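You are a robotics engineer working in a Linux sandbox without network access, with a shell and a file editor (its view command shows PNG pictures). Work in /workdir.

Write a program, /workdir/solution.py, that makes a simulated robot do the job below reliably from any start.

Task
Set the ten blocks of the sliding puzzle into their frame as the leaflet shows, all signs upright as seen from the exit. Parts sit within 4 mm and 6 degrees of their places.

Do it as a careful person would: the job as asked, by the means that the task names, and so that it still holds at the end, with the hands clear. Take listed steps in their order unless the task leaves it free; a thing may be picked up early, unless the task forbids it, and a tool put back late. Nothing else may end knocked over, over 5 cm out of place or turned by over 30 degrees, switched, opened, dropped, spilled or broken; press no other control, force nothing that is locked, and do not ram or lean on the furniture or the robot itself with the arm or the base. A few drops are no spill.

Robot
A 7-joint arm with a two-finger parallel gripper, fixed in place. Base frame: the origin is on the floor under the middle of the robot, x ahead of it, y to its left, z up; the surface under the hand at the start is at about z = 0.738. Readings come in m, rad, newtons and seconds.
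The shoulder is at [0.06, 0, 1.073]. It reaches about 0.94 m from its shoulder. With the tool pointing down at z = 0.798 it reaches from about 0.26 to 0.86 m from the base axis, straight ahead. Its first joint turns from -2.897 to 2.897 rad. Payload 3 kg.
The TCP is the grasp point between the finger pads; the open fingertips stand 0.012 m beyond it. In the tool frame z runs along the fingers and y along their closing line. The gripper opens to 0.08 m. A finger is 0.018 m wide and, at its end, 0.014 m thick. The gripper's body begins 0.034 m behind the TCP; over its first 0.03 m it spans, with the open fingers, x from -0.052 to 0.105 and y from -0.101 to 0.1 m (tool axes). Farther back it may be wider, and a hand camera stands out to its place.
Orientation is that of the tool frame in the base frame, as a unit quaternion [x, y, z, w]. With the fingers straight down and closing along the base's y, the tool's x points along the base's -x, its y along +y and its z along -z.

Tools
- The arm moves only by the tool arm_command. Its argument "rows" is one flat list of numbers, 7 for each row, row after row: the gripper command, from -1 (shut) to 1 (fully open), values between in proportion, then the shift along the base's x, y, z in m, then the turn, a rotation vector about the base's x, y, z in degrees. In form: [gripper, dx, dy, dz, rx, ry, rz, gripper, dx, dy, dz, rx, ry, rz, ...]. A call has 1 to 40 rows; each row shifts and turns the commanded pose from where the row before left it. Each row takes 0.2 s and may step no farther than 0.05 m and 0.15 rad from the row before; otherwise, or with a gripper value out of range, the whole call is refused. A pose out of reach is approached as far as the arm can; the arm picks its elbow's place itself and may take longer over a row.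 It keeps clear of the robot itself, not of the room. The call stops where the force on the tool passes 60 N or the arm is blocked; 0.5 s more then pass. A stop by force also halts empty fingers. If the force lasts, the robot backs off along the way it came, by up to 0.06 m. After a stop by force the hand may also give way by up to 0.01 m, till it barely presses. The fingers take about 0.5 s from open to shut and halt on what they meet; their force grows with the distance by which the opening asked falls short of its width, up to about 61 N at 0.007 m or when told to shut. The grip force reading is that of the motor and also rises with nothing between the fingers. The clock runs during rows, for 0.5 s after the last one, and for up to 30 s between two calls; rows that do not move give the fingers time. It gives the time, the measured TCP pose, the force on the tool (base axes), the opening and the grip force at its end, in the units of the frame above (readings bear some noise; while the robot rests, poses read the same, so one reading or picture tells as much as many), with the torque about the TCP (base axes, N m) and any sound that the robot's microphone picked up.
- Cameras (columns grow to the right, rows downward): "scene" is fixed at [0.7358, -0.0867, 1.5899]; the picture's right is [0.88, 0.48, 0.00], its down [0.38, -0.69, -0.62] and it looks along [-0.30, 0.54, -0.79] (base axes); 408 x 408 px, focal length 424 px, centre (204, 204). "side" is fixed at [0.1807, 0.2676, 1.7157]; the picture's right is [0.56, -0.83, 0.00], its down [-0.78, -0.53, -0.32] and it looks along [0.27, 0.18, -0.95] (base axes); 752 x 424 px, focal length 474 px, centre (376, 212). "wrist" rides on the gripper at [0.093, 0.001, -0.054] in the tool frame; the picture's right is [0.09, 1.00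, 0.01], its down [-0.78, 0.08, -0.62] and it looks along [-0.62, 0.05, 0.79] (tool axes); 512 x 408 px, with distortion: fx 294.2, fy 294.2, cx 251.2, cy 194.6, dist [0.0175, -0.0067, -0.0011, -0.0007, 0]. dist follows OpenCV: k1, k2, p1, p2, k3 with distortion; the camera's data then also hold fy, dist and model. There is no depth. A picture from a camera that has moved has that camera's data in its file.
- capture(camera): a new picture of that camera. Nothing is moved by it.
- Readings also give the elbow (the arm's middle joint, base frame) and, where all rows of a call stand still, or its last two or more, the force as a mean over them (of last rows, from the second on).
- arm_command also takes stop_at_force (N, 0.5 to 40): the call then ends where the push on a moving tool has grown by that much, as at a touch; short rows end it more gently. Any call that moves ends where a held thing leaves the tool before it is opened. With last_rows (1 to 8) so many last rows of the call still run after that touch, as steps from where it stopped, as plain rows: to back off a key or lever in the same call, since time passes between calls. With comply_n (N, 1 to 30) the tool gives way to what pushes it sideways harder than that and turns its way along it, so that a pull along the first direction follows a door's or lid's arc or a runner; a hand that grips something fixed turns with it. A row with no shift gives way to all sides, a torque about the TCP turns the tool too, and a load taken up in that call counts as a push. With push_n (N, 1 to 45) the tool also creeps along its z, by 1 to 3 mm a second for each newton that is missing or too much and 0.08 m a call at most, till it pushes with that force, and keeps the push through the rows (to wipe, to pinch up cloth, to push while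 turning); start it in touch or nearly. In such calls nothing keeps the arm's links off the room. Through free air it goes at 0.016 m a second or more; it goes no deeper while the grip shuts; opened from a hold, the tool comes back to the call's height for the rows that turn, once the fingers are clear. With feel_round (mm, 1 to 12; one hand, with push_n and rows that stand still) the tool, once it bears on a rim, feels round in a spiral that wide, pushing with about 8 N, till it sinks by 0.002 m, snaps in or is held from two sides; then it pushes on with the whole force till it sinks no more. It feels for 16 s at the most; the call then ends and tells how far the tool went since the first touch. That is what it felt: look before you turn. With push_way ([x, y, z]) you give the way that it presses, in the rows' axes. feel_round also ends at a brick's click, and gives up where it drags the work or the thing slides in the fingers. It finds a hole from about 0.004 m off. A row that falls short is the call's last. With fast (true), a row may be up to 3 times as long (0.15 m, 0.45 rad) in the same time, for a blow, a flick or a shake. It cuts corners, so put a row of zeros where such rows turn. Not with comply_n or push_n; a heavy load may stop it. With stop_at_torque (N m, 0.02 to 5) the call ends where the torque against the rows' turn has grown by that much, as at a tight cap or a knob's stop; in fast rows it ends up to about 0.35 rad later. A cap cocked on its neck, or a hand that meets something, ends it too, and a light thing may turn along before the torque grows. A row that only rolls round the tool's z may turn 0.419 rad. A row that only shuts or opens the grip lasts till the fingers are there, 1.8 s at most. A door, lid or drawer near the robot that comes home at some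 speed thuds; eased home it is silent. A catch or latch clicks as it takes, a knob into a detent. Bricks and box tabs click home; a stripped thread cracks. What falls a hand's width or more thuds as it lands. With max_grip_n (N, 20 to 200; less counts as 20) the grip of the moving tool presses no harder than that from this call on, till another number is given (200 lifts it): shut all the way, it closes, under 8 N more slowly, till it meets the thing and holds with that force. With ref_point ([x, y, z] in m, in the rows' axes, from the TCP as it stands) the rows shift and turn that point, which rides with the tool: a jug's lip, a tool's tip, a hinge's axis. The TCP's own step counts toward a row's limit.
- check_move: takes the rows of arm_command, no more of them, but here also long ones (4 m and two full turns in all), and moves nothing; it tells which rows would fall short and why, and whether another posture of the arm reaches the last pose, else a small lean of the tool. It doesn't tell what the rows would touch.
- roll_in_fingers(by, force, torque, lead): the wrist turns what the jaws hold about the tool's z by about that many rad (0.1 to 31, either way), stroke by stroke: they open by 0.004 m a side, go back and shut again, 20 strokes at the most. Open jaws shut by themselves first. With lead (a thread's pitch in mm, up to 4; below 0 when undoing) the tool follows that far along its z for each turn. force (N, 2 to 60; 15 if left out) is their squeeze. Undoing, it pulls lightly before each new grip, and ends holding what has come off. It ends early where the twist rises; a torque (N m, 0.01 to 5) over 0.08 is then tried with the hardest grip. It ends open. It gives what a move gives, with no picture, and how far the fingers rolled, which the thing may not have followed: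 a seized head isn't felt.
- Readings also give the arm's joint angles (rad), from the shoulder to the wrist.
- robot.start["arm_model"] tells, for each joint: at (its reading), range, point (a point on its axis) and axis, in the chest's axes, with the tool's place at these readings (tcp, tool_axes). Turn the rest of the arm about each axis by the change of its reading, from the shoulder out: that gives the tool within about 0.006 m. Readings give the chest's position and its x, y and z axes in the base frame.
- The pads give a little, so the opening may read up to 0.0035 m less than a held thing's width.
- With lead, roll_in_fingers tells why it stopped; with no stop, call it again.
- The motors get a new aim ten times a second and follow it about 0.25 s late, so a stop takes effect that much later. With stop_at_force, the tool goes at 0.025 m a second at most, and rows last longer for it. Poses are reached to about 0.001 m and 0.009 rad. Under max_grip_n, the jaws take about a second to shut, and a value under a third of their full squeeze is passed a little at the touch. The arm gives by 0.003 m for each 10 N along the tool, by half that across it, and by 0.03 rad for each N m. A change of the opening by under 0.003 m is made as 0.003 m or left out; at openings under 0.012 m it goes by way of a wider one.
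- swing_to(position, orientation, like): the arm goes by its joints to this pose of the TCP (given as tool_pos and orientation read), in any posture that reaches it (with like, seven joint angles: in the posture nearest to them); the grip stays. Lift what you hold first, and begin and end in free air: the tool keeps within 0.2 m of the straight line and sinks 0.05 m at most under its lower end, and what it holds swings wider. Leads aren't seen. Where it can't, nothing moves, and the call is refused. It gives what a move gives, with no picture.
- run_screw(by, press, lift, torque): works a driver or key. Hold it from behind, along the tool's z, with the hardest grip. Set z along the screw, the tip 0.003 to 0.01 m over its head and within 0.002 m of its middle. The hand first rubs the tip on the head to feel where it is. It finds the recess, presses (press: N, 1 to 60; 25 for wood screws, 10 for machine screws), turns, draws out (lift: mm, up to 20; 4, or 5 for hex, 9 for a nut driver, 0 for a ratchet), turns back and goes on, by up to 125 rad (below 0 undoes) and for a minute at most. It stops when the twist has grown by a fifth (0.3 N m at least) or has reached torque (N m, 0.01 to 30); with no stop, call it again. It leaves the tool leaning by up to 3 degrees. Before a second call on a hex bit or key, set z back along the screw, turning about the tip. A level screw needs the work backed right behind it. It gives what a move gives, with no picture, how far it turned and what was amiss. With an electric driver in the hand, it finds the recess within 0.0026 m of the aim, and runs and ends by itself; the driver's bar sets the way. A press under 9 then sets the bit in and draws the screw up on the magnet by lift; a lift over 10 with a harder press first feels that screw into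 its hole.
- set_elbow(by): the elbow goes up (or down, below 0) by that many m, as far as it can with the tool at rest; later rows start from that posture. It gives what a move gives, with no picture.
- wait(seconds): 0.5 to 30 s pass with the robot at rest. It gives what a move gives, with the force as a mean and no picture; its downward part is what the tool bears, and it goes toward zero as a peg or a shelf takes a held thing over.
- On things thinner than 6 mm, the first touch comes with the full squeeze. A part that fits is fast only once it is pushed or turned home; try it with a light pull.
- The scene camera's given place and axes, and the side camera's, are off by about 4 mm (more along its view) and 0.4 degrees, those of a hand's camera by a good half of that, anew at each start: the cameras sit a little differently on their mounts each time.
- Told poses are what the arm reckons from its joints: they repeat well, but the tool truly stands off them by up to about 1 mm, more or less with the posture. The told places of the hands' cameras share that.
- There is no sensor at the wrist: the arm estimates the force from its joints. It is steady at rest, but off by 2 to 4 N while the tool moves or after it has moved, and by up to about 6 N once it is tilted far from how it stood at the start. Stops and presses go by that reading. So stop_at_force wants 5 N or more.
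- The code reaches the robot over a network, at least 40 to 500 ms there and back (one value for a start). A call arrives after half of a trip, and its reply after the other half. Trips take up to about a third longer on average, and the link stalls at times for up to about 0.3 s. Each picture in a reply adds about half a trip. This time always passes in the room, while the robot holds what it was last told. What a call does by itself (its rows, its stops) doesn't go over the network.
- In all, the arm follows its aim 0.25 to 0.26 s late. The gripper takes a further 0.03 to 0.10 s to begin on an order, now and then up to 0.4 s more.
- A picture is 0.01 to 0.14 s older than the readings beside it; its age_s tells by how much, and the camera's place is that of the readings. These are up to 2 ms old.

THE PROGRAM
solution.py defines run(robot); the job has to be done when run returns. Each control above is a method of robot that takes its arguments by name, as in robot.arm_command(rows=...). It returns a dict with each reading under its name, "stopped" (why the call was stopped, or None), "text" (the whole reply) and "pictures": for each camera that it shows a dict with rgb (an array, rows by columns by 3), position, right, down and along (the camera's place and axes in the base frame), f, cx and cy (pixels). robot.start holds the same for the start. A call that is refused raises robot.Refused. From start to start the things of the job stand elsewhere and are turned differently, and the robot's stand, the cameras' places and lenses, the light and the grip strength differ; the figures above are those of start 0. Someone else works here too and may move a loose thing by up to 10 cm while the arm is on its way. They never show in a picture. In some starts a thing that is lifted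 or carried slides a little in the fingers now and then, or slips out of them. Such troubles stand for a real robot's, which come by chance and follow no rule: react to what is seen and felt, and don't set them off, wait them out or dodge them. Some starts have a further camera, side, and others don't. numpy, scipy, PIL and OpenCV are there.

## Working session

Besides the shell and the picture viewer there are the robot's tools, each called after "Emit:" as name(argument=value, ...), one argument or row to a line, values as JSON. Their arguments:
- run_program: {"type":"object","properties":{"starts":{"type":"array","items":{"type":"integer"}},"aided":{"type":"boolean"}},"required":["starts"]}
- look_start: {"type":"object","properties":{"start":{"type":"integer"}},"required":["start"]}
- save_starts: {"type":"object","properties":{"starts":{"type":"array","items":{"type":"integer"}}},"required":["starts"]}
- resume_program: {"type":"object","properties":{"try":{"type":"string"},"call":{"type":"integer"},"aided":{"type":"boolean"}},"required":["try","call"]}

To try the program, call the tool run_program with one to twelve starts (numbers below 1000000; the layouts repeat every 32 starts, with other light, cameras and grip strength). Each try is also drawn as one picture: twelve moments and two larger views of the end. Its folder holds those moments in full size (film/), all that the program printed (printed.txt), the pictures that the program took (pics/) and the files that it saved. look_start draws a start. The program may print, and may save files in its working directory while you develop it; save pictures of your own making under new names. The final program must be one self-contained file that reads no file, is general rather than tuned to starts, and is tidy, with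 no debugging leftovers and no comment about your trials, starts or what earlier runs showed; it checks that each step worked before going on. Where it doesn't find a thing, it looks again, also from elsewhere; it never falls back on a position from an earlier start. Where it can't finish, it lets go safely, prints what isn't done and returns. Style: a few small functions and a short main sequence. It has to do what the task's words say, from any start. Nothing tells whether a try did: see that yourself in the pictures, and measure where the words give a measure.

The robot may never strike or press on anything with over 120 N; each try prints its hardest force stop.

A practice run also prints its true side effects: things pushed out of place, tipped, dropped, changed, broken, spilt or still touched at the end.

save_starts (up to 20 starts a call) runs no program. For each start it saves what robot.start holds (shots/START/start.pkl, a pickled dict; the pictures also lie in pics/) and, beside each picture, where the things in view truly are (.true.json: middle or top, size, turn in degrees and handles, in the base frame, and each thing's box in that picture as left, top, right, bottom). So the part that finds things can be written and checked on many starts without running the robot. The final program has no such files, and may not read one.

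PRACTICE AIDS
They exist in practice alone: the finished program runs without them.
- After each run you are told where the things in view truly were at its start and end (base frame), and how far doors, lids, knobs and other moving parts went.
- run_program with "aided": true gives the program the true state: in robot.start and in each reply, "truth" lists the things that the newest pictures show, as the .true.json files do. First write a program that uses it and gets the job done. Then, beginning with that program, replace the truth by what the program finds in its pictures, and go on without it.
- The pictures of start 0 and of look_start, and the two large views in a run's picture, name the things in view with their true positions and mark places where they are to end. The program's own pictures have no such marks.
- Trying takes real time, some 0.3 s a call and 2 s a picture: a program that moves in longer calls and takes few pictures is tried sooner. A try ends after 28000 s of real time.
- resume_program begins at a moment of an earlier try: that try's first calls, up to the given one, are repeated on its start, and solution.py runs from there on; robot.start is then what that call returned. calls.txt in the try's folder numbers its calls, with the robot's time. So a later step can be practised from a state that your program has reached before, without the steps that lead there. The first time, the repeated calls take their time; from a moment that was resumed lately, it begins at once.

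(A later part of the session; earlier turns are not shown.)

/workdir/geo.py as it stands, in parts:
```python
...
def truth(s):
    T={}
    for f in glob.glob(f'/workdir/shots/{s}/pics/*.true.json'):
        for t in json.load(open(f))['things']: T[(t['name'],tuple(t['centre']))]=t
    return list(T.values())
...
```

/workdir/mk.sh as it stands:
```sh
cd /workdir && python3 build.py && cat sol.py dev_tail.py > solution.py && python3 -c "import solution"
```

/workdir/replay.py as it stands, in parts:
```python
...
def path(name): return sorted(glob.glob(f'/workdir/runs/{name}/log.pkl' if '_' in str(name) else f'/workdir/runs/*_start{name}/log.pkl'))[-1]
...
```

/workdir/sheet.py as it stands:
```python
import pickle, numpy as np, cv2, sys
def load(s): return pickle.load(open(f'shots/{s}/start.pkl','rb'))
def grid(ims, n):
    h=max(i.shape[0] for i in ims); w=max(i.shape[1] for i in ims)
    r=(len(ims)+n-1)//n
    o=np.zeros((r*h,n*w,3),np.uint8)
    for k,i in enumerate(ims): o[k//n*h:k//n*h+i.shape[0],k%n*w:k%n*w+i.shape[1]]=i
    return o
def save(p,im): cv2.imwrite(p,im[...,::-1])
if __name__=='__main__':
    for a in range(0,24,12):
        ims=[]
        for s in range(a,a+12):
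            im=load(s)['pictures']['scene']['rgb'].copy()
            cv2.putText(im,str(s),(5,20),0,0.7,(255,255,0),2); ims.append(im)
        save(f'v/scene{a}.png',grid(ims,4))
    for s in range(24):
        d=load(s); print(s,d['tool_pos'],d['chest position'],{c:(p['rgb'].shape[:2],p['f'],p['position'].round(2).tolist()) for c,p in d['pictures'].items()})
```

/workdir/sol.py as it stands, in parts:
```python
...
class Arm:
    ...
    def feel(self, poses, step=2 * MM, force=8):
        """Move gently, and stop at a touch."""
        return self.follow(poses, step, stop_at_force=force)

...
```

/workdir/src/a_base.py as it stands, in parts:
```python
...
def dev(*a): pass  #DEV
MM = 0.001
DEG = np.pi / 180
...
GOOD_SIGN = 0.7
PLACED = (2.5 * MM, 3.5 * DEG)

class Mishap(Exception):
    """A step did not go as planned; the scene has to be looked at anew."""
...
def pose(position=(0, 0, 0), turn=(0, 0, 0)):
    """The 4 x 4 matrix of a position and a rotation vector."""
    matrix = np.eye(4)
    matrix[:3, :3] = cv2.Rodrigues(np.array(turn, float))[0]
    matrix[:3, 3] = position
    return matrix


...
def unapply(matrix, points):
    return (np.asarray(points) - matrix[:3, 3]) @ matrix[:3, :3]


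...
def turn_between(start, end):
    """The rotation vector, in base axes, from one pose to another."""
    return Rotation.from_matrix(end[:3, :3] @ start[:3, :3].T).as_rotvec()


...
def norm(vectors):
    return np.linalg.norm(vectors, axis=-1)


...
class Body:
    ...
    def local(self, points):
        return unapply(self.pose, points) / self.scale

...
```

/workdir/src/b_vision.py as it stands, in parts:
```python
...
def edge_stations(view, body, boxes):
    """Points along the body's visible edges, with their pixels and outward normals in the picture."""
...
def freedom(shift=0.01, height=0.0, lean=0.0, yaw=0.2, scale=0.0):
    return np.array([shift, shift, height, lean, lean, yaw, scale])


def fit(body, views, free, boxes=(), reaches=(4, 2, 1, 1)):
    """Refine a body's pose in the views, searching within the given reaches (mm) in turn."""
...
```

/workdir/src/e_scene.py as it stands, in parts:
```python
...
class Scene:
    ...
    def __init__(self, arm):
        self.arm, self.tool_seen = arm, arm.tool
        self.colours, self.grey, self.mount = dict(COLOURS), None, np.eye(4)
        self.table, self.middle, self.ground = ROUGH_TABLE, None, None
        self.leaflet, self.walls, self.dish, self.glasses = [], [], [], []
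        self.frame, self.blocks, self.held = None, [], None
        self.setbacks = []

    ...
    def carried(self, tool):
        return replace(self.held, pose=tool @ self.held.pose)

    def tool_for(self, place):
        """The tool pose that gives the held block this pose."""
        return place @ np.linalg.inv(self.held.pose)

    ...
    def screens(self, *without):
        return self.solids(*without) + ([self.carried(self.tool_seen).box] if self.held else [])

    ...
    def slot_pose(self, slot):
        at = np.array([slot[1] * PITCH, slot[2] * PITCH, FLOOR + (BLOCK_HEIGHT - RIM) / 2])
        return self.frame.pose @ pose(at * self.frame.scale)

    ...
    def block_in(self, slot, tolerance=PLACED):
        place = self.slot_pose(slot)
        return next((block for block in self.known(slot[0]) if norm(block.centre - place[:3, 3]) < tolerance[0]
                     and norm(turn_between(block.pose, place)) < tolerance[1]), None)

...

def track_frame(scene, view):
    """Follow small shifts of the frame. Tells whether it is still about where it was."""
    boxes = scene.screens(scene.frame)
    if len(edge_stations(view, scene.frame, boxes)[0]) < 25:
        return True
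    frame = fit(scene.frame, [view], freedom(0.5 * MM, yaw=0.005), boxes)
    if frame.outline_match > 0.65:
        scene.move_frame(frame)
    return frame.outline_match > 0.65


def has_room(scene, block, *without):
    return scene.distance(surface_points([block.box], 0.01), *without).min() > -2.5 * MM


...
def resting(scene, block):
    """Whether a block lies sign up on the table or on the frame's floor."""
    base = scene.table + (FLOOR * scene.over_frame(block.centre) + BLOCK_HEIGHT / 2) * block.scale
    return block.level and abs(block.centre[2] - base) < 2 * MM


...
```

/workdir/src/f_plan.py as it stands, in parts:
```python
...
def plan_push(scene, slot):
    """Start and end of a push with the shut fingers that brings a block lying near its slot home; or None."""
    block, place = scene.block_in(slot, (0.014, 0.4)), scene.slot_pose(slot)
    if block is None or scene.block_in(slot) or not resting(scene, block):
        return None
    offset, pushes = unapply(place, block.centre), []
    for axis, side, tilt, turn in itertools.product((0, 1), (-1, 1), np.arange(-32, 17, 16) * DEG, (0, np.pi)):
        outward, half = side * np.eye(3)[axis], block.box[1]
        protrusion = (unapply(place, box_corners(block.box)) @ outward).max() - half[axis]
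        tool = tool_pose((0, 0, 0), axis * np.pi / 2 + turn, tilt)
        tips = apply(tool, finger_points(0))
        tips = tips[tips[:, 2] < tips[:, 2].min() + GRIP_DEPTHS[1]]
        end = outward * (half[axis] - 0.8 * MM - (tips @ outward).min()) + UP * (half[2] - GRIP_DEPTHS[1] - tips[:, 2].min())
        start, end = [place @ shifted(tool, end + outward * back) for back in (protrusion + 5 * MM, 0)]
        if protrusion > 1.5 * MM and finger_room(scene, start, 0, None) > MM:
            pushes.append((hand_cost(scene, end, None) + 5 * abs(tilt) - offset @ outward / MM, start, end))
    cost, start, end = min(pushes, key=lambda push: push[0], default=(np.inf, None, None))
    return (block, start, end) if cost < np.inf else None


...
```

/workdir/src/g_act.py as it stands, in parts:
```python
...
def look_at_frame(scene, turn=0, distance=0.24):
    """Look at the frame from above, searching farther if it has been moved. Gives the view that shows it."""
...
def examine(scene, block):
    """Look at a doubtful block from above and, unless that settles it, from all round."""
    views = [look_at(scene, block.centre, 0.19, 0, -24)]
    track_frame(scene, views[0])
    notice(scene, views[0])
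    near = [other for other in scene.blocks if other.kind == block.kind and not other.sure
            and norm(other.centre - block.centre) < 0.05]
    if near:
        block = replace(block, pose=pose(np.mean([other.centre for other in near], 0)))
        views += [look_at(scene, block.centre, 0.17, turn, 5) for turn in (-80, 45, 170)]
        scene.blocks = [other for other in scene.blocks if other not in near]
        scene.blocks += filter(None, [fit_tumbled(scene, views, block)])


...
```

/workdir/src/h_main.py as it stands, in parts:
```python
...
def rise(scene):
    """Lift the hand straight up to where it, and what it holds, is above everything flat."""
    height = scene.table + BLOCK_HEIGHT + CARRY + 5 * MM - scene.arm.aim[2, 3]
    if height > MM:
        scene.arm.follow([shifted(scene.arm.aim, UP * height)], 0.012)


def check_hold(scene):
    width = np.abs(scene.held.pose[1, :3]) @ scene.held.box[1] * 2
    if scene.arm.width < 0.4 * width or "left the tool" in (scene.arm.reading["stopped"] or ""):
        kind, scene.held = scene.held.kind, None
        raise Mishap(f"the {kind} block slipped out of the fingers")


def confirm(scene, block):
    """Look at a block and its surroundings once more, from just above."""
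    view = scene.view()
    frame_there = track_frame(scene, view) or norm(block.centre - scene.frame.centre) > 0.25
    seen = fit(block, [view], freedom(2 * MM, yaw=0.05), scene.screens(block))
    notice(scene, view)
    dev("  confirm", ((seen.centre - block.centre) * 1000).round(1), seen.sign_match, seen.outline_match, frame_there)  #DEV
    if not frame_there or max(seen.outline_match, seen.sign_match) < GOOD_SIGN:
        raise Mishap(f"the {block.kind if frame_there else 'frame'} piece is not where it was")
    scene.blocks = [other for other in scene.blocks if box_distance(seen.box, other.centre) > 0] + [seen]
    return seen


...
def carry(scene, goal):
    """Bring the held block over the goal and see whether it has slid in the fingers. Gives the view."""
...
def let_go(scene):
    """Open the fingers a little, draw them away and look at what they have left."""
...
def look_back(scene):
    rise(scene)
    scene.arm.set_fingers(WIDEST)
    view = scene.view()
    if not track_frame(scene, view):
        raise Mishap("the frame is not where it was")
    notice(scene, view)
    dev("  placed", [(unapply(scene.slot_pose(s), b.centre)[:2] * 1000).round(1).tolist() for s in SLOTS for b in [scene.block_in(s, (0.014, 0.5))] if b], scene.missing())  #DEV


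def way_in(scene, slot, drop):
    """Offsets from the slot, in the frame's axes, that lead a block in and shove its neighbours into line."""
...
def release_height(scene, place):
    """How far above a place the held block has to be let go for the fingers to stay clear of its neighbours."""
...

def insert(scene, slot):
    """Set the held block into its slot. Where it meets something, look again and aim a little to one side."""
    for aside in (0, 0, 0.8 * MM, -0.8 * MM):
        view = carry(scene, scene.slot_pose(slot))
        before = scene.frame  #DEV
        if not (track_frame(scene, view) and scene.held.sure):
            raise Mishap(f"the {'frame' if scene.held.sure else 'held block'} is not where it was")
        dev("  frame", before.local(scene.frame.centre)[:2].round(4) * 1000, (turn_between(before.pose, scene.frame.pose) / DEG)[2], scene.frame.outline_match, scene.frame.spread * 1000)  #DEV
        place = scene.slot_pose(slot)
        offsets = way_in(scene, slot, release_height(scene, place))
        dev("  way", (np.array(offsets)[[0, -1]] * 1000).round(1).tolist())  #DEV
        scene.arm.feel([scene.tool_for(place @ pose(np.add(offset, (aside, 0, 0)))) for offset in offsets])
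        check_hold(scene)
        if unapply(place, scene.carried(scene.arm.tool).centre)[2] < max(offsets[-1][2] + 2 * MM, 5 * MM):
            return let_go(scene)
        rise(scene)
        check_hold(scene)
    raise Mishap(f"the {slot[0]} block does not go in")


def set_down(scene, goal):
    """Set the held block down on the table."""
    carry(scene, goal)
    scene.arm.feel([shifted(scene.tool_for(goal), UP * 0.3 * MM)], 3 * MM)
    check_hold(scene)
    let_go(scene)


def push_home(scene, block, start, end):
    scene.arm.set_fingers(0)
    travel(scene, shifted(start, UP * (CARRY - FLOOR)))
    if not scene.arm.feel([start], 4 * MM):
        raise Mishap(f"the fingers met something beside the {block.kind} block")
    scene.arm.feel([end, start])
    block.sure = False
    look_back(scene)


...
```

```bash
cd /workdir && ls runs && cat runs/013_start0/dev.txt && ls runs/013_start0 && cat replay.py show.py geo.py
```

```text
003_start1
004_start0
007_start0
008_start0
009_start0
009_start10
009_start13
009_start19
009_start3
009_start4
009_start6
009_start7
010_start1
011_start13
012_start0
012_start13
012_start2
012_start4
012_start6
012_start8
013_start0
013_start1
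013_start8
[22] rough 0.7345 0.9934 0.9023
[40] sightings [12, 1, 5, 4, 5, 3, 4, 7, 5, 3, 1]
[44]   STOP stopped in row 23: the force on the tool changed by as much  [0.9, -0.2, 1.3]
[45] sightings [12, 1, 5, 4, 5, 3, 4, 6, 4, 3, 1]
[45] table 0.7376 0.997 10 glasses 4 walls 1
[45] ('red', 0, 1.5) direct cost 0.3 tilt 0 depth 14 [0.406 0.285 0.748]
[48]   confirm [ 0. -0.  0.] 0.96 1.0 True
[51]   in hand [ 0.   0.6 -0.3] 1.0 0.77 1.0 w -0.53
[55]   slid [ 0. -0.  0.] [ 0.1 -0.2  0.1] 0.88 1.0
[55]   frame [-0.5 -0. ] -0.13 1.0 0.44
[55]   way [[0.0, -3.0, 22.9], [0.0, 0.5, 0.3]]
[60]   placed [[0.2, 0.5]] []
[60] ('green', 0, 0) direct cost 0.9 tilt 8 depth 14 [0.372 0.687 0.748]
[63]   confirm [0. 0. 0.] 0.98 1.0 True
[66]   in hand [ 1.   0.6 -0. ] 1.01 0.94 0.71 w -0.53
[70]   slid [ 0.  -0.2  0.1] [ 0.2 -0.2  0. ] 0.94 0.99
[70]   frame [0.1 0. ] -0.04 1.0 0.5
[70]   way [[0.0, -3.0, 22.9], [0.0, 0.5, 0.3]]
[75]   placed [[0.0, 0.7], [0.4, 0.8]] []
[75] ('blue', -1.5, 1.5) direct cost 0.8 tilt 0 depth 9 [0.442 0.579 0.748]
[78]   confirm [-0. -0.  0.] 0.97 1.0 True
[81]   in hand [-0.4  0.6  0.2] 1.01 0.95 1.0 w -0.53
[86]   slid [-0.3 -0.   0.3] [-0.4 -0.3  0. ] 0.83 1.0
[86]   frame [ 0.5 -0.2] 0.22 0.94 0.12
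[86]   way [[-3.0, -3.0, 22.9], [-0.7, 0.5, 0.3]]
[91]   placed [[0.9, 0.2], [0.7, 1.1], [-0.2, 0.5]] []
[91] ('blue', 1.5, 1.5) direct cost 0.8 tilt 0 depth 9 [0.329 0.474 0.748]
[94]   confirm [-0.  0.  0.] 0.98 1.0 True
[97]   in hand [0.2 0.7 0.3] 1.01 0.96 1.0 w -0.53
[101]   slid [-0.2 -0.   0.1] [-0.2 -0.1 -0. ] 0.91 1.0
[101]   frame [-0.8  0.1] -0.1 1.0 0.17
[101]   way [[3.0, -3.0, 22.9], [0.7, 0.5, 0.3]]
[106]   placed [[-1.1, 0.3], [-1.3, 0.1], [-0.2, 0.5], [0.2, 0.5]] []
[106] ('blue', -1.5, -0.5) direct cost 1.3 tilt 0 depth 9 [0.537 0.542 0.748]
[109]   confirm [-0. -0.  0.] 0.99 1.0 True
[112]   in hand [0.4 0.5 0.3] 1.0 0.94 1.0 w -0.81
[116]   slid [ 0.  -0.2  0.1] [ 0.1  0.  -0. ] 0.95 1.0
[116]   frame [0.2 0.3] -0.0 1.0 0.09
[116]   way [[-3.0, -3.0, 22.9], [-0.7, 0.5, 0.3]]
[121]   placed [[-1.1, 0.3], [0.3, -0.5], [-0.2, 0.5], [0.2, 0.5], [-0.6, 0.6]] []
[121] ('blue', 1.5, -0.5) direct cost 1.3 tilt 0 depth 9 [0.303 0.285 0.748]
[124]   confirm [ 0. -0.  0.] 0.99 1.0 True
[127]   in hand [ 0.   0.6 -0.4] 1.0 0.86 1.0 w -0.81
[131]   slid [ 0.  -0.1  0. ] [-0.1  0.   0.1] 0.95 1.0
[131]   frame [-0.2  0.4] -0.1 1.0 0.09
[131]   way [[3.0, -3.0, 22.9], [0.7, 0.5, 0.3]]
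[136]   placed [[-1.1, 0.3], [-1.3, -0.2], [-0.2, 0.5], [0.2, 0.5], [-1.0, 0.8], [0.5, 0.6]] []
[136] ('yellow', -0.5, -1) direct cost 5.8 tilt 0 depth 6 [0.542 0.226 0.748]
[139]   confirm [-0. -0.  0.] 0.93 1.0 True
[142]   in hand [-0.2  0.7  0.2] 1.01 0.41 1.0 w -1.01
[146]   slid [-0.  -0.1 -0. ] [ 0.1 -0.1 -0.2] 0.56 1.0
[146]   frame [ 0.9 -0.1] 0.21 0.85 0.08
[146]   way [[2.5, -3.0, 22.9], [-1.1, 0.5, 7.5]]
[151]   placed [[-2.9, -0.1], [-2.9, 0.1], [-2.2, 0.4], [0.2, 0.5], [-2.2, 1.3], [-1.8, 1.0], [-1.5, 0.2]] []
[151] PUSH blue
[159]   placed [[-2.9, -0.1], [-2.9, 0.1], [-2.2, 0.4], [0.2, 0.5], [0.2, 1.1], [-1.8, 1.0], [-0.4, 0.4]] []
[159] MISHAP the hand can't bring a red block to its place
[163] ('yellow', 0.5, -1) direct cost 5.8 tilt -8 depth 6 [0.61  0.187 0.748]
[166]   confirm [-0.  0.  0.] 0.86 1.0 True
[169]   in hand [-0.2  0.7 -0.3] 1.0 0.79 1.0 w -1.01
[173]   slid [ 0.1 -0.1  0.1] [-0.   0.  -0.1] 0.62 0.95
[173]   frame [-0.6 -0.5] -0.05 1.0 0.08
[173]   way [[1.0, -3.0, 22.9], [1.0, 0.5, 7.5]]
[178]   placed [[0.8, 1.2], [1.5, 0.6], [-0.9, 0.9], [1.2, 1.2], [0.8, 1.3], [1.2, 1.5], [0.4, 0.6], [0.6, 0.9]] []
[178] ('yellow', -1.5, -2) direct cost 1.7 tilt -24 depth 9 [0.706 0.426 0.748]
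[181]   confirm [-0.  0.  0.] 0.94 1.0 True
[184]   in hand [0.6 0.7 0.1] 1.0 0.54 1.0 w -0.81
[188]   slid [ 0.  -0.1 -0.1] [ 0.1 -0.  -0.1] 0.88 0.97
[188]   frame [1.  2.3] 0.37 1.0 0.13
[188]   way [[-3.0, -3.0, 22.9], [-0.7, 0.5, 0.3]]
[193]   placed [[0.8, 1.2], [1.4, 0.5], [-0.9, 0.9], [1.2, 1.2], [0.8, 1.3], [0.9, 1.4], [0.3, 0.6], [0.3, 0.8], [-0.4, 0.7]] []
[193] ('yellow', 1.5, -2) ASIDE yellow cost 4.9 tilt 0 depth 14 [0.674 0.473 0.748]
[196]   confirm [0. 0. 0.] 0.99 1.0 True
[199]   in hand [ 0.5  0.5 -0.2] 1.0 0.88 1.0 w -0.51
[203]   slid [-0. -0. -0.] [-0. -0.  0.] 0.83 1.0
[208]   placed [[0.8, 1.2], [1.4, 0.5], [-0.9, 0.9], [1.2, 1.2], [0.8, 1.3], [0.9, 1.4], [0.3, 0.6], [0.3, 0.8], [-0.4, 0.7]] []
[208] ('yellow', 1.5, -2) direct cost 0.8 tilt 0 depth 9 [0.459 0.561 0.748]
[211]   confirm [-0.  0.  0.] 0.99 1.0 True
[214]   in hand [0.6 0.5 0.7] 1.01 0.72 1.0 w -0.81
[218]   slid [ 0.1 -0.2  0.1] [ 0.1 -0.1  0.1] 0.76 0.94
[218]   frame [-1.   0.7] 0.1 0.95 0.11
[218]   way [[3.0, -3.0, 22.9], [0.7, 0.5, 0.3]]
[223]   placed [[0.8, 1.2], [1.4, 0.5], [-0.9, 0.9], [1.2, 1.2], [0.8, 1.3], [0.5, 0.1], [0.3, 0.6], [-0.8, -0.6], [-0.8, -0.5], [0.6, -0.2]] []
[226] calls 226 cpu 57
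calls.txt
dev.txt
film
film.png
log.pkl
pics
printed.txt
solution.py
import pickle,sys,glob,numpy as np
class End(BaseException): pass
def path(name): return sorted(glob.glob(f'/workdir/runs/{name}/log.pkl' if '_' in str(name) else f'/workdir/runs/*_start{name}/log.pkl'))[-1]
class Replay:
    """Feeds logged replies back; check_move is answered from the log where it lines up."""
    class Refused(Exception): pass
    def __init__(self,name,upto=None):
        self.start,self.all=pickle.load(open(path(name),'rb')); self.log=[]; self.upto=upto or len(self.all)
    def __getattr__(self,name):
        def call(**kw):
            while True:
                if len(self.log)>=self.upto: raise End
                n,k,o=self.all[len(self.log)]
                if n==name: break
                if name=='check_move': return {}
                if n!='check_move': print('replay diverged at',len(self.log),n,name); raise End
                self.log.append((n,k,o))
            self.log.append((n,k,o))
            if isinstance(o,str): raise self.Refused(o)
            return o
        return call
def scene_at(name,upto=None,quiet=True):
    import sol,io,contextlib
    S=[]; init=sol.Scene.__init__
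    def hook(self,arm): init(self,arm); S.append(self)
    sol.Scene.__init__=hook; r=Replay(name,upto); sol.dev=lambda *a: print('[%d]'%len(r.log),*[round(float(x),3) if isinstance(x,(float,np.floating)) else x for x in a])
    try:
        with contextlib.redirect_stdout(io.StringIO() if quiet else sys.stdout): sol.run(r)
    except End: pass
    sol.Scene.__init__=init
    return S[0],r
if __name__=='__main__': scene_at(sys.argv[1],int(sys.argv[2]) if len(sys.argv)>2 else None,False)
"""show.py RUN call call ... : the wrist picture of each call with the scene as known just after it."""
import sys
from replay import *
from sheet import grid,save
import sol,draw,cv2
name=sys.argv[1]; want=[int(a) for a in sys.argv[2:]]; ims=[]; k=1.5 if len(want)<=4 else 1
last={}; view=sol.Scene.view
def hook(self):
    v=view(self); last['v']=(len(self.arm.robot.log),v,self); return v
sol.Scene.view=hook
def flush():
    if 'v' in last:
        n,v,s=last.pop('v')
        if n in want:
            im=cv2.resize(draw.canvas(v,120),None,fx=k,fy=k,interpolation=cv2.INTER_CUBIC)
            if s.frame:
                for b in s.frame.solids()[1:]: draw.box(im,v,b,(0,255,255),k)
            for b in s.blocks: draw.box(im,v,b.box,(0,255,0) if b.sign_match>.7 else (255,0,255),k)
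            if s.held: draw.box(im,v,s.carried(s.arm.tool).box,(255,255,0),k)
            for d in s.drums: draw.drum(im,v,d,(255,128,0),k)
            cv2.putText(im,str(n),(5,20),0,0.7,(255,255,0),2); ims.append(im)
ga=Replay.__getattr__
def g(self,n):
    f=ga(self,n)
    def c(**kw): flush(); return f(**kw)
    return c
Replay.__getattr__=g
scene_at(name,max(want)); flush(); save('v/a.png',grid(ims,2 if len(ims)<=4 else 3))
import numpy as np, cv2, json, glob, pickle
def KD(p):
    K=np.array([[p['f'],0,p['cx']],[0,p.get('fy',p['f']),p['cy']],[0,0,1.]]); return K,np.array(p.get('dist',np.zeros(5)),float)
def axes(p): return np.array([p['right'],p['down'],p['along']],float)
def rays(p,uv):
    K,D=KD(p); n=cv2.undistortPoints(np.array(uv,float).reshape(-1,1,2),K,D).reshape(-1,2)
    return np.c_[n,np.ones(len(n))]@axes(p)
def onz(p,uv,z):
    r=rays(p,uv); c=np.array(p['position']); return c+r*((z-c[2])/r[:,2:3])
def proj(p,X):
    K,D=KD(p); c=(np.asarray(X,float)-p['position'])@axes(p).T
    x=c[...,0]/c[...,2]; y=c[...,1]/c[...,2]; r=x*x+y*y
    k=1+D[0]*r+D[1]*r*r+D[4]*r**3
    xd=x*k+2*D[2]*x*y+D[3]*(r+2*x*x); yd=y*k+D[2]*(r+2*y*y)+2*D[3]*x*y
    return np.stack([K[0,0]*xd+K[0,2],K[1,1]*yd+K[1,2]],-1)
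def truth(s):
    T={}
    for f in glob.glob(f'/workdir/shots/{s}/pics/*.true.json'):
        for t in json.load(open(f))['things']: T[(t['name'],tuple(t['centre']))]=t
    return list(T.values())
def tri(ps,uvs):
    A=np.zeros((3,3));b=np.zeros(3)
    for p,uv in zip(ps,uvs):
        r=rays(p,[uv])[0]; r/=np.linalg.norm(r); M=np.eye(3)-np.outer(r,r); A+=M; b+=M@p['position']
    return np.linalg.solve(A,b)
def logs(pat='runs/009_start*'):
    return {int(f.split('start')[1].split('/')[0]):pickle.load(open(f,'rb')) for f in sorted(glob.glob('/workdir/'+pat+'/log.pkl'))}
def rect(p,c,yaw,w,h,res):
    xs=(np.arange(int(round(w/res)))+.5)*res-w/2; ys=h/2-(np.arange(int(round(h/res)))+.5)*res
    X,Y=np.meshgrid(xs,ys); a=np.radians(yaw)
    P=np.stack([c[0]+X*np.cos(a)-Y*np.sin(a),c[1]+X*np.sin(a)+Y*np.cos(a),X*0+c[2]],-1)
    uv=(proj(p,P)-0.5).astype(np.float32)
    return cv2.remap(p['rgb'],uv[...,0],uv[...,1],cv2.INTER_CUBIC)
```

```bash
cd /workdir && cat runs/013_start8/dev.txt | cut -c1-220; cat runs/013_start8/printed.txt
```

```text
[22] rough 0.7369 1.063 0.9412
[40] sightings [13, 4, 4, 7, 6, 4, 6, 4, 4, 6, 2]
[44]   STOP stopped in row 25: the force on the tool changed by as much  [1.6, -0.6, 1.5]
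[45] sightings [13, 4, 5, 7, 6, 4, 6, 4, 4, 6, 2]
[45] table 0.7336 1.067 10 glasses 4 walls 1
[45] ('red', 0, 1.5) direct cost 2.6 tilt -24 depth 9 [0.298 0.822 0.744]
[48]   confirm [ 4.1 -2.   0. ] 0.26 0.14 True
[48] MISHAP the red piece is not where it was
[52] examine red [0.352 0.739 0.744]
[55] ('red', 0, 1.5) direct cost 1.2 tilt -16 depth 9 [0.341 0.763 0.744]
[58]   confirm [0. 0. 0.] 0.89 1.0 True
[61]   in hand [0.4 0.1 0.3] 1.0 0.0 1.0 w -0.65
[65]   slid [-0. -0. -0.] [-0.1 -0.1 -0. ] 0.0 1.0
[65]   frame [0.2 0.1] 0.06 1.0 0.1
[65]   way [[0.0, -3.0, 24.3], [0.0, 0.5, 0.3]]
[70]   placed [[-1.0, 0.5]] []
[70] ('green', 0, 0) direct cost 0.3 tilt 0 depth 14 [0.2   0.718 0.744]
[73]   confirm [0. 0. 0.] 0.98 1.0 True
[76]   in hand [ 0.7 -0.1  0. ] 0.99 0.0 1.0 w -0.65
[80]   slid [-0.1 -0.1  0.1] [ 0.  -0.1  0.1] 0.0 1.0
[80]   frame [-0.6  0. ] 0.02 1.0 0.5
[80]   way [[0.0, -3.0, 24.3], [0.0, 0.5, 0.3]]
[85]   placed [[-0.9, 0.6], [-0.3, 1.1]] []
[85] ('blue', -1.5, 1.5) direct cost 0.8 tilt 0 depth 9 [0.225 0.574 0.744]
[88]   confirm [ 0. -0.  0.] 0.98 1.0 True
[91]   in hand [ 0.5  0.1 -0.1] 1.0 0.98 1.0 w -0.65
[95]   slid [-0.2 -0.1  0.2] [-0.7 -0.4 -0.2] 0.8 1.0
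[95]   frame [0.5 0.2] 0.07 0.95 0.13
[95]   way [[-3.0, -3.0, 24.3], [-0.7, 0.5, 0.3]]
[100]   placed [[0.9, 0.5], [1.0, 1.3], [-0.5, 0.9]] []
[100] ('blue', 1.5, 1.5) direct cost 0.8 tilt 0 depth 9 [0.368 0.377 0.744]
[103]   confirm [0. 0. 0.] 0.93 1.0 True
[106]   in hand [0.2 0.1 0.2] 1.0 0.87 1.0 w -0.65
[110]   slid [-0. -0.  0.] [-0.3 -0.1 -0.1] 0.8 0.94
[110]   frame [-0.5  0.1] -0.03 1.0 0.15
[110]   way [[3.0, -3.0, 24.3], [0.7, 0.5, 0.3]]
[115]   placed [[-0.6, 0.5], [-0.4, 0.6], [-0.5, 0.9], [0.6, 0.8]] []
[115] ('blue', -1.5, -0.5) direct cost 2.2 tilt 8 depth 9 [0.59  0.568 0.744]
[118]   confirm [-0.  0.  0.] 0.97 1.0 True
[121]   in hand [ 0.6  0.1 -0.4] 1.0 0.9 1.0 w -0.9
[125]   slid [0.  0.1 0.1] [-0.1  0.2  0. ] 0.94 1.0
[125]   frame [1.2 0.2] -0.25 1.0 0.24
[125]   way [[-3.0, -3.0, 24.3], [-0.7, 0.5, 0.3]]
[130]   placed [[-0.6, 0.5], [-0.4, 0.6], [-0.5, 0.9], [0.6, 0.8], [-0.7, 0.4]] []
[130] ('blue', 1.5, -0.5) direct cost 3.5 tilt -24 depth 9 [0.438 0.714 0.744]
[133]   confirm [0. 0. 0.] 0.97 1.0 True
[136]   in hand [-0.2  0.2  0.2] 1.0 0.0 1.0 w -0.9
[140]   slid [ 0.1 -0.   0.1] [-0.  -0.   0.1] 0.0 1.0
[140]   frame [0.5 0.2] -0.1 1.0 0.12
[140]   way [[3.0, -3.0, 24.3], [0.7, 0.5, 0.3]]
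[145]   placed [[-0.6, 0.5], [-0.4, 0.6], [-0.5, 0.9], [0.6, 0.8], [-0.7, 0.4], [0.4, 0.8]] []
[145] ('yellow', -0.5, -1) direct cost 5.8 tilt 0 depth 6 [0.515 0.482 0.744]
[148]   confirm [-0. -0.  0.] 0.96 1.0 True
[151]   in hand [ 0.5 -0.  -0.4] 1.0 0.72 1.0 w -1.2
[155]   slid [-0.1  0.   0.1] [-0.1 -0.2 -0.1] 0.54 1.0
[155]   frame [ 0.8 -0.1] 0.32 1.0 0.17
[155]   way [[1.9, -3.0, 24.3], [-1.1, 0.5, 7.5]]
[160]   placed [[-0.6, 0.5], [-0.8, 0.1], [-0.5, 0.9], [0.6, 0.8], [-0.6, -0.2], [0.2, 0.2], [-0.3, 0.2]] []
[160] ('yellow', 0.5, -1) direct cost 5.8 tilt 0 depth 6 [0.544 0.393 0.744]
[163]   confirm [-0.  0.  0.] 0.94 1.0 True
[166]   in hand [ 0.2 -0.1 -0.2] 1.0 0.84 1.0 w -1.2
[170]   slid [-0.  -0.4  0.2] [ 0.1 -0.1 -0. ] 0.75 0.95
[170]   frame [ 0.6 -0.2] -0.18 1.0 0.14
[170]   way [[-0.1, -3.0, 24.3], [-0.1, 0.5, 8.0]]
[175]   placed [[-0.6, 0.5], [-0.8, 0.9], [-0.5, 0.9], [0.6, 0.8], [-0.6, -0.2], [0.5, 0.5], [-0.3, 0.3], [0.1, 1.5]] []
[175] ('yellow', -1.5, -2) direct cost 0.8 tilt 0 depth 9 [0.26  0.491 0.744]
[178]   confirm [ 0. -0.  0.] 0.95 1.0 True
[181]   in hand [0.  0.1 0.3] 1.01 0.93 1.0 w -0.9
[185]   slid [0.  0.1 0. ] [-0.1 -0.  -0.1] 0.78 0.97
[185]   frame [-0.2 -1.2] 0.23 1.0 0.13
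[185]   way [[-3.0, -3.0, 24.3], [-0.7, 0.5, 0.3]]
[190]   placed [[-0.6, 0.5], [-0.8, 0.9], [-0.5, 0.9], [0.6, 0.8], [-0.7, 1.2], [0.5, 0.5], [0.1, 1.5], [-0.5, 1.0]] ['yellow']
[190] examine yellow [0.384 0.547 0.755]
[193] ('yellow', 1.5, -2) direct cost 0.8 tilt 0 depth 9 [0.33  0.445 0.744]
[196]   confirm [-0.  0.  0.] 0.97 1.0 True
[199]   in hand [ 0.2  0.  -0.1] 1.0 0.84 1.0 w -0.9
[203]   slid [ 0.1 -0.3  0.2] [ 0.3 -0.2  0.1] 0.78 0.99
[203]   frame [0.5 0.3] 0.03 1.0 0.13
[203]   way [[3.0, -3.0, 24.3], [0.7, 0.5, 0.3]]
[208]   placed [[-0.4, 1.3], [-0.8, 1.3], [0.2, 1.0], [0.9, 1.0], [-0.7, 1.3], [0.3, 0.2], [-0.3, 1.0], [-0.1, 0.5], [-0.8, 0.9], [0.9, 0.8]] []
[211] calls 211 cpu 48
Setback: the red piece is not where it was.
open: []
```

```bash
cd /workdir && cat > tr.py <<'E'
"""tr.py RUN [from to]: truth of frame and blocks in the frame's axes, per capture."""
import sys,pickle,numpy as np
from replay import path
st,log=pickle.load(open(path(sys.argv[1]),'rb'))
a,b=(int(sys.argv[2]),int(sys.argv[3])) if len(sys.argv)>3 else (0,999)
first=True
for i,(n,k,o) in enumerate(log,1):
    if n=='capture' and a<=i<=b and 'truth' in o:
        T=o['truth']
        if first: print(type(T), str(T)[:900]); first=False
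        th=T if isinstance(T,list) else T.get('things',T)
        print(i,[(t['name'][:14],np.round(np.array(t['centre'])*1000,1).tolist(),t.get('yaw_deg',t.get('turn'))) for t in th if 'frame' in t['name']])
E
python3 tr.py 013_start0 130 226; cat draw.py sheet.py
```

```text
<class 'list'> [{'name': 'puzzle frame', 'centre': [0.531, 0.401, 0.747], 'size': [0.141, 0.17, 0.018], 'yaw': -28.0, 'tilt': 0, 'foot_top_z': [0.738, 0.756]}, {'name': 'big red block', 'centre': [0.55, 0.44, 0.758], 'size': [0.057, 0.057, 0.02], 'yaw': -28.0, 'tilt': 0, 'foot_top_z': [0.748, 0.768]}, {'name': 'wide green block', 'centre': [0.531, 0.401, 0.758], 'size': [0.057, 0.028, 0.02], 'yaw': -28.0, 'tilt': 0, 'foot_top_z': [0.748, 0.768]}, {'name': 'long blue block', 'centre': [0.512, 0.46, 0.758], 'size': [0.028, 0.057, 0.02], 'yaw': -28.0, 'tilt': 0, 'foot_top_z': [0.748, 0.768]}, {'name': 'long blue block', 'centre': [0.485, 0.41, 0.758], 'size': [0.028, 0.057, 0.02], 'yaw': -28.0, 'tilt': 0, 'foot_top_z': [0.748, 0.768]}, {'name': 'long blue block', 'centre': [0.564, 0.369, 0.793], 'size': [0.028, 0.057, 0.02], 'yaw': -28.0, 'tilt': 0, 'foot_top_z': [0.783, 0.803]}, {'name': 'long blue block
131 [('puzzle frame', [531.0, 401.0, 747.0], None)]
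136 [('puzzle frame', [531.0, 401.0, 747.0], None)]
139 [('puzzle frame', [531.0, 401.0, 747.0], None)]
142 [('puzzle frame', [531.0, 401.0, 747.0], None)]
146 [('puzzle frame', [531.0, 401.0, 747.0], None)]
151 [('puzzle frame', [531.0, 401.0, 747.0], None)]
159 [('puzzle frame', [531.0, 401.0, 747.0], None)]
163 [('puzzle frame', [531.0, 401.0, 747.0], None)]
166 [('puzzle frame', [531.0, 401.0, 747.0], None)]
169 [('puzzle frame', [531.0, 401.0, 747.0], None)]
173 [('puzzle frame', [531.0, 401.0, 747.0], None)]
178 [('puzzle frame', [531.0, 401.0, 747.0], None)]
181 [('puzzle frame', [531.0, 401.0, 747.0], None)]
184 [('puzzle frame', [531.0, 401.0, 747.0], None)]
188 [('puzzle frame', [531.0, 401.0, 747.0], None)]
193 [('puzzle frame', [531.0, 401.0, 747.0], None)]
196 [('puzzle frame', [531.0, 401.0, 747.0], None)]
199 [('puzzle frame', [531.0, 401.0, 747.0], None)]
203 [('puzzle frame', [531.0, 401.0, 747.0], None)]
208 [('puzzle frame', [531.0, 401.0, 747.0], None)]
211 [('puzzle frame', [531.0, 401.0, 747.0], None)]
214 [('puzzle frame', [531.0, 401.0, 747.0], None)]
218 [('puzzle frame', [531.0, 401.0, 747.0], None)]
223 [('puzzle frame', [531.0, 402.0, 747.0], None)]
226 [('puzzle frame', [531.0, 402.0, 747.0], None)]
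import numpy as np, cv2
from sol import *
def canvas(v,gain=110): return np.ascontiguousarray(np.clip(v.rgb*gain,0,255).astype(np.uint8))
def line(im,v,a,b,col,k=1):
    P=np.linspace(a,b,20); P=P[unapply(v.pose,P)[:,2]>0.02]
    if len(P)>1: cv2.polylines(im,[np.rint(((v.project(P)+.5)*k-.5)*8).astype(np.int32)],False,col,1,cv2.LINE_AA,3)
def box(im,v,b,col,k=1):
    C=box_corners(b)
    for i in range(8):
        for j in (1,2,4):
            if not i&j: line(im,v,C[i],C[i|j],col,k)
def drum(im,v,d,col,k=1):
    a=np.linspace(0,2*np.pi,30); P=np.c_[d[0]+d[2]*np.cos(a),d[1]+d[2]*np.sin(a),a*0+d[3]]
    cv2.polylines(im,[np.rint(((v.project(P)+.5)*k-.5)*8).astype(np.int32)],False,col,1,cv2.LINE_AA,3)
def wall(im,v,w,side,col,k=1): line(im,v,apply(w[0],(-side*.5,-.3,0)),apply(w[0],(-side*.5,.3,0)),col,k)
import pickle, numpy as np, cv2, sys
def load(s): return pickle.load(open(f'shots/{s}/start.pkl','rb'))
def grid(ims, n):
    h=max(i.shape[0] for i in ims); w=max(i.shape[1] for i in ims)
    r=(len(ims)+n-1)//n
    o=np.zeros((r*h,n*w,3),np.uint8)
    for k,i in enumerate(ims): o[k//n*h:k//n*h+i.shape[0],k%n*w:k%n*w+i.shape[1]]=i
    return o
def save(p,im): cv2.imwrite(p,im[...,::-1])
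if __name__=='__main__':
    for a in range(0,24,12):
        ims=[]
        for s in range(a,a+12):
            im=load(s)['pictures']['scene']['rgb'].copy()
            cv2.putText(im,str(s),(5,20),0,0.7,(255,255,0),2); ims.append(im)
        save(f'v/scene{a}.png',grid(ims,4))
    for s in range(24):
        d=load(s); print(s,d['tool_pos'],d['chest position'],{c:(p['rgb'].shape[:2],p['f'],p['position'].round(2).tolist()) for c,p in d['pictures'].items()})
```

```bash
cd /workdir && sed -i 's/for d in s.drums/for d in s.dish+s.glasses/; s/if b.sign_match>.7 else/if b.sure else/; s/s.carried(s.arm.tool)/s.carried(s.tool_seen)/' show.py && time python3 show.py 013_start0 136 146 151 184 | tail -3
```

```text
real	0m55.421s
user	0m54.933s
sys	0m1.296s
```

View /workdir/v/a.png

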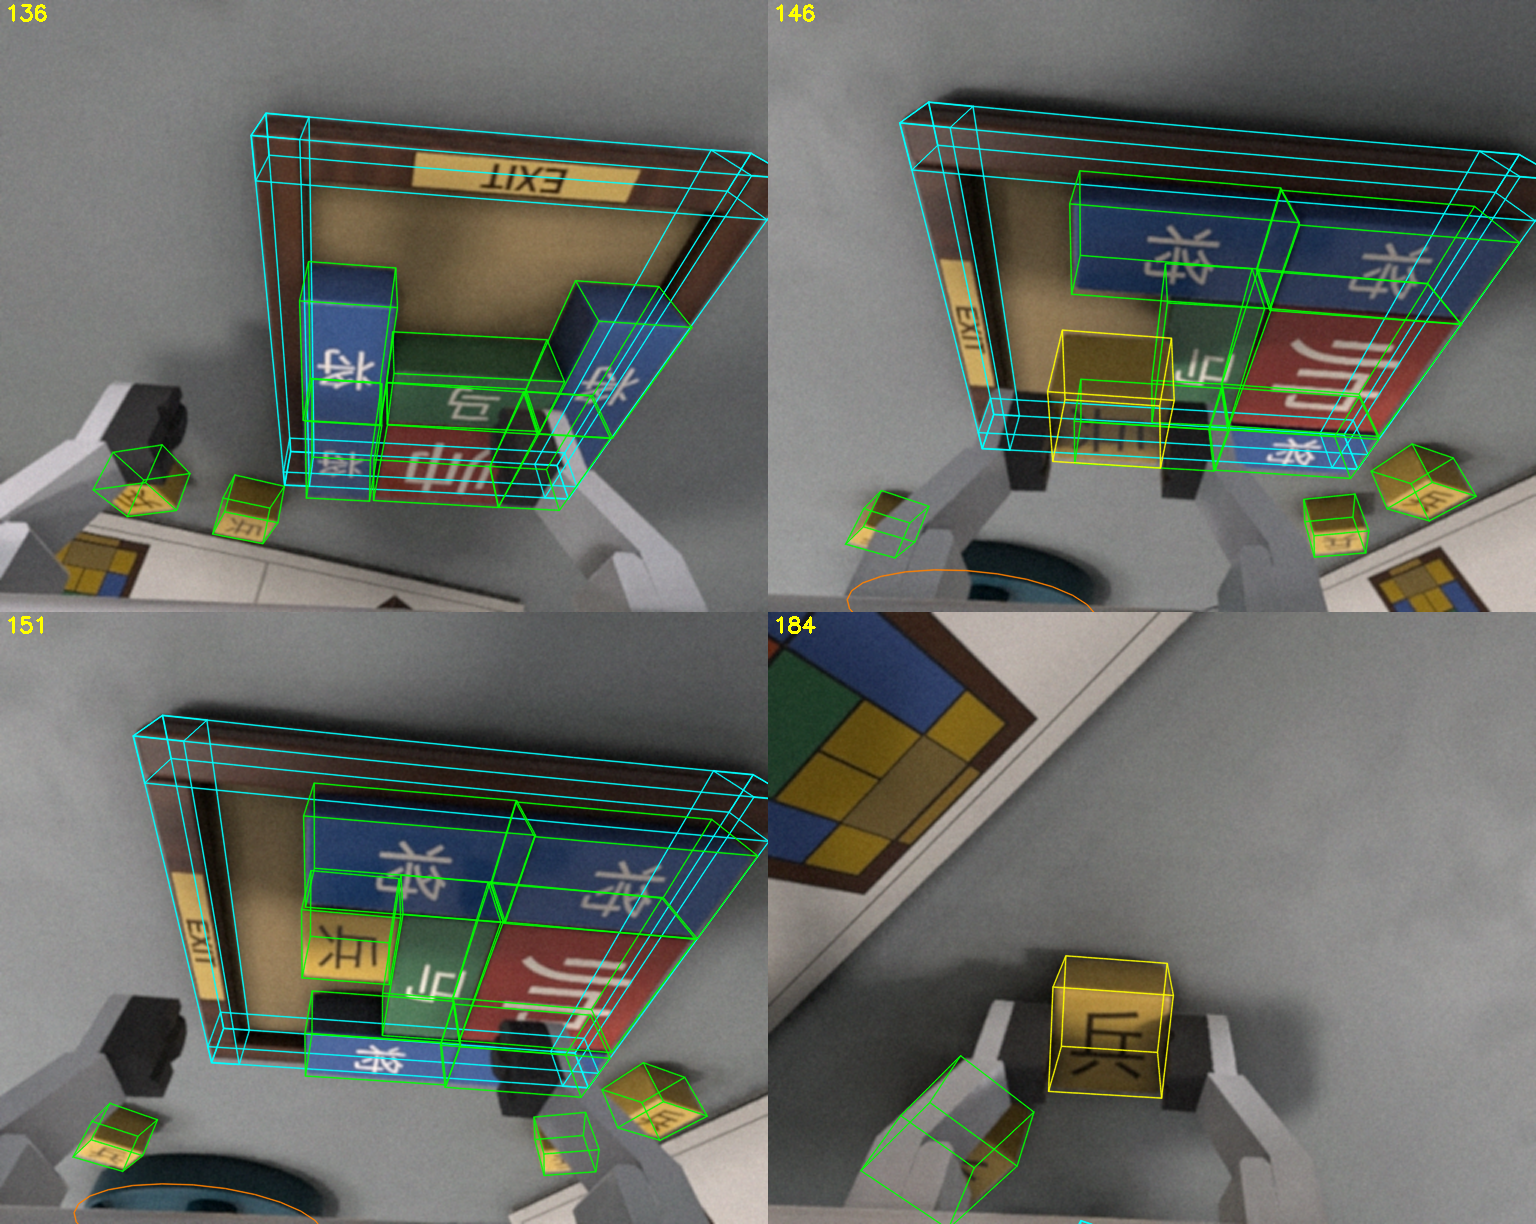

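```bash
cd /workdir && ls runs/013_start0/film runs/013_start0/pics | head -30; python3 - <<'E'
from geo import *
import os,collections
c=collections.Counter()
for s in os.listdir('shots'):
    for t in truth(s):
        c[(t['name'],t.get('tilt'))]+=1
print(c)
E
tail -5 runs/013_start0/calls.txt
```

```text
runs/013_start0/film:
00_0s.png
01_11s.png
02_46s.png
03_65s.png
04_92s.png
05_112s.png
06_144s.png
07_178s.png
08_233s.png
09_277s.png
10_352s.png
11_408s.png

runs/013_start0/pics:
000_scene.json
000_scene.png
000_side.json
000_side.png
000_wrist.json
000_wrist.png
001_scene.json
001_scene.png
004_wrist.json
004_wrist.png
008_wrist.json
008_wrist.png
012_wrist.json
012_wrist.png
016_wrist.json
Counter({('long blue block', 0): 256, ('small yellow block', 0): 256, ('puzzle frame', 0): 64, ('big red block', 0): 64, ('wide green block', 0): 64, ('drip dish', 0): 19, ('room door lever', None): 9, ('small tea glass', 0): 5, ('room door', None): 2, ('stand foot', 0): 1})
222 404.8 s arm_command
223 405.0 s capture
224 405.5 s check_move
225 407.3 s arm_command
226 407.5 s capture
```

```bash
cd /workdir && python3 - <<'E'
import re
def sub(f,a,b,cnt=1):
    s=open(f).read(); assert s.count(a)>=1,(f,a); open(f,'w').write(s.replace(a,b) if cnt==0 else s.replace(a,b,cnt))
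sub('src/a_base.py','PLACED = (2.5 * MM, 3.5 * DEG)','SNUG = (2.2 * MM, 3 * DEG)\nPLACED = (3.4 * MM, 5 * DEG)\nNEARLY = (14 * MM, 23 * DEG)')
s=open('src/e_scene.py').read()
a=s.index('def track_frame'); b=s.index('def has_room')
s=s[:a]+'''def frame_in_place(scene, view):
    """Whether the frame is still about where it was measured, as far as the view shows it."""
    boxes = scene.screens(scene.frame)
    if len(edge_stations(view, scene.frame, boxes)[0]) < 25:
        return True
    frame = fit(scene.frame, [view], freedom(0.2 * MM, yaw=0.003), boxes)
    dev("  frame", scene.frame.local(frame.centre)[:2].round(4) * 1000, (turn_between(scene.frame.pose, frame.pose) / DEG)[2], frame.outline_match, len(edge_stations(view, scene.frame, boxes)[0]))  #DEV
    return frame.outline_match > 0.55 and norm(frame.centre - scene.frame.centre) < 3 * MM


'''+s[b:]
open('src/e_scene.py','w').write(s)
sub('src/g_act.py','    track_frame(scene, views[0])\n','')
sub('src/f_plan.py','''    block, place = scene.block_in(slot, (0.014, 0.4)), scene.slot_pose(slot)
    if block is None or scene.block_in(slot) or not resting(scene, block):''','''    block, place = scene.block_in(slot, NEARLY), scene.slot_pose(slot)
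    if block is None or scene.block_in(slot, SNUG) or not resting(scene, block) or scene.pushes.count(slot) >= 3:''')
sub('src/f_plan.py','return (block, start, end) if cost','return (slot, start, end) if cost')
sub('src/e_scene.py','self.setbacks = []','self.setbacks, self.pushes = [], []')
f='src/h_main.py'
sub(f,'track_frame(scene, view) or norm(block.centre - scene.frame.centre) > 0.25','norm(block.centre - scene.frame.centre) > 0.25 or frame_in_place(scene, view)')
sub(f,'    if not track_frame(scene, view):','    if not frame_in_place(scene, view):')
s=open(f).read()
a=s.index('def insert'); b=s.index('def set_down')
s=s[:a]+'''def ease_in(scene, slot, aside):
    """Lower the held block into its slot. Tells whether it went in."""
    place = scene.slot_pose(slot)
    offsets = way_in(scene, slot, release_height(scene, place))
    dev("  way", (np.array(offsets)[[0, -1]] * 1000).round(1).tolist())  #DEV
    scene.arm.feel([scene.tool_for(place @ pose(np.add(offset, (aside, 0, 0)))) for offset in offsets])
    check_hold(scene)
    return unapply(place, scene.carried(scene.arm.tool).centre)[2] < max(offsets[-1][2] + 2 * MM, 5 * MM)


def insert(scene, slot):
    """Set the held block into its slot. Where it meets something, look again and aim a little to one side."""
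    for aside in (0, 0, 0.8 * MM, -0.8 * MM):
        view = carry(scene, scene.slot_pose(slot))
        if not scene.held.sure:
            raise Mishap(f"the {slot[0]} block has shifted in the fingers")
        if frame_in_place(scene, view) and ease_in(scene, slot, aside):
            scene.pushes = [other for other in scene.pushes if other != slot]
            return let_go(scene)
        rise(scene)
        look_at_frame(scene)
    raise Mishap(f"the {slot[0]} block does not go in")


'''+s[b:]
s=s.replace('def push_home(scene, block, start, end):','def push_home(scene, slot, start, end):\n    scene.pushes.append(slot)').replace('''met something beside the {block.kind} block")
    scene.arm.feel([end, start])
    block.sure = False''','''met something beside the {slot[0]} block")
    scene.arm.feel([end, start])
    scene.block_in(slot, NEARLY).sure = False''')
open(f,'w').write(s)
E
sh mk.sh
cat > chk.py <<'E'
"""chk.py RUNPREFIX: per start, the end truth against the slots, with the notable log lines."""
import sys,glob,pickle,re,numpy as np
SL=[("red",0,1.5),("green",0,0),("blue",-1.5,1.5),("blue",1.5,1.5),("blue",-1.5,-.5),("blue",1.5,-.5),("yellow",-.5,-1),("yellow",.5,-1),("yellow",-1.5,-2),("yellow",1.5,-2)]
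def judge(T):
    f=[t for t in T if 'frame' in t['name']]
    if not f: return 'no frame'
    f=f[0]; sc=f['size'][1]/.170; a=np.radians(f['yaw']); R=np.array([[np.cos(a),-np.sin(a)],[np.sin(a),np.cos(a)]]); D=[];Y=[]
    for k,x,y in SL:
        c=np.r_[f['centre'][:2]+R@[x,y]*.029*sc,f['centre'][2]+.011*sc]
        B=[t for t in T if k in t['name']]
        if not B: D.append(99);Y.append(99);continue
        b=min(B,key=lambda t:np.linalg.norm(t['centre']-c)); D.append(np.linalg.norm(b['centre']-c)*1e3); Y.append(max(abs((b['yaw']-f['yaw']+180)%360-180),b['tilt']))
    return ('OK ' if max(D)<4 and max(Y)<6 else 'FAIL ')+'%.1fmm %.0fdeg'%(max(D),max(Y))
if __name__=='__main__':
  for d in sorted(glob.glob(f'runs/{sys.argv[1]}*'),key=lambda d:(d[:8],int(re.findall(r'start(\d+)',d)[0]))):
    try: st,log=pickle.load(open(d+'/log.pkl','rb'))
    except Exception as e: print(d,'no log'); continue
    O=[o for n,k,o in log if isinstance(o,dict)]; T=[o['truth'] for o in O if o.get('truth')]
    L=open(d+'/dev.txt').read().splitlines()
    print(d[5:],judge(T[-1]) if T else '-',L[-1].split('] ')[-1],'t %.0f'%max(o.get('time_s',0) for o in O),'aside',sum('ASIDE' in l for l in L))
    seen=False
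    for l in L:
        if 'table' in l: seen=True
        if re.search('MISHAP|PUSH|examine|search|REFUSED|Error|RELOOK',l) or (seen and 'STOP' in l): print('    ',l.replace('stopped in row','').replace('the force on the tool changed by as much','force')[:110])
E
python3 chk.py 013
```

```text
013_start0 OK 1.8mm 1deg calls 226 cpu 57 t 407 aside 1
     [151] PUSH blue
     [159] MISHAP the hand can't bring a red block to its place
013_start1 OK 1.7mm 0deg calls 213 cpu 45 t 381 aside 1
     [71]   STOP  21: force  [-1.2, -0.1, -0.7]
013_start8 OK 2.7mm 1deg calls 211 cpu 48 t 399 aside 0
     [48] MISHAP the red piece is not where it was
     [52] examine red [0.352 0.739 0.744]
     [190] examine yellow [0.384 0.547 0.755]
```

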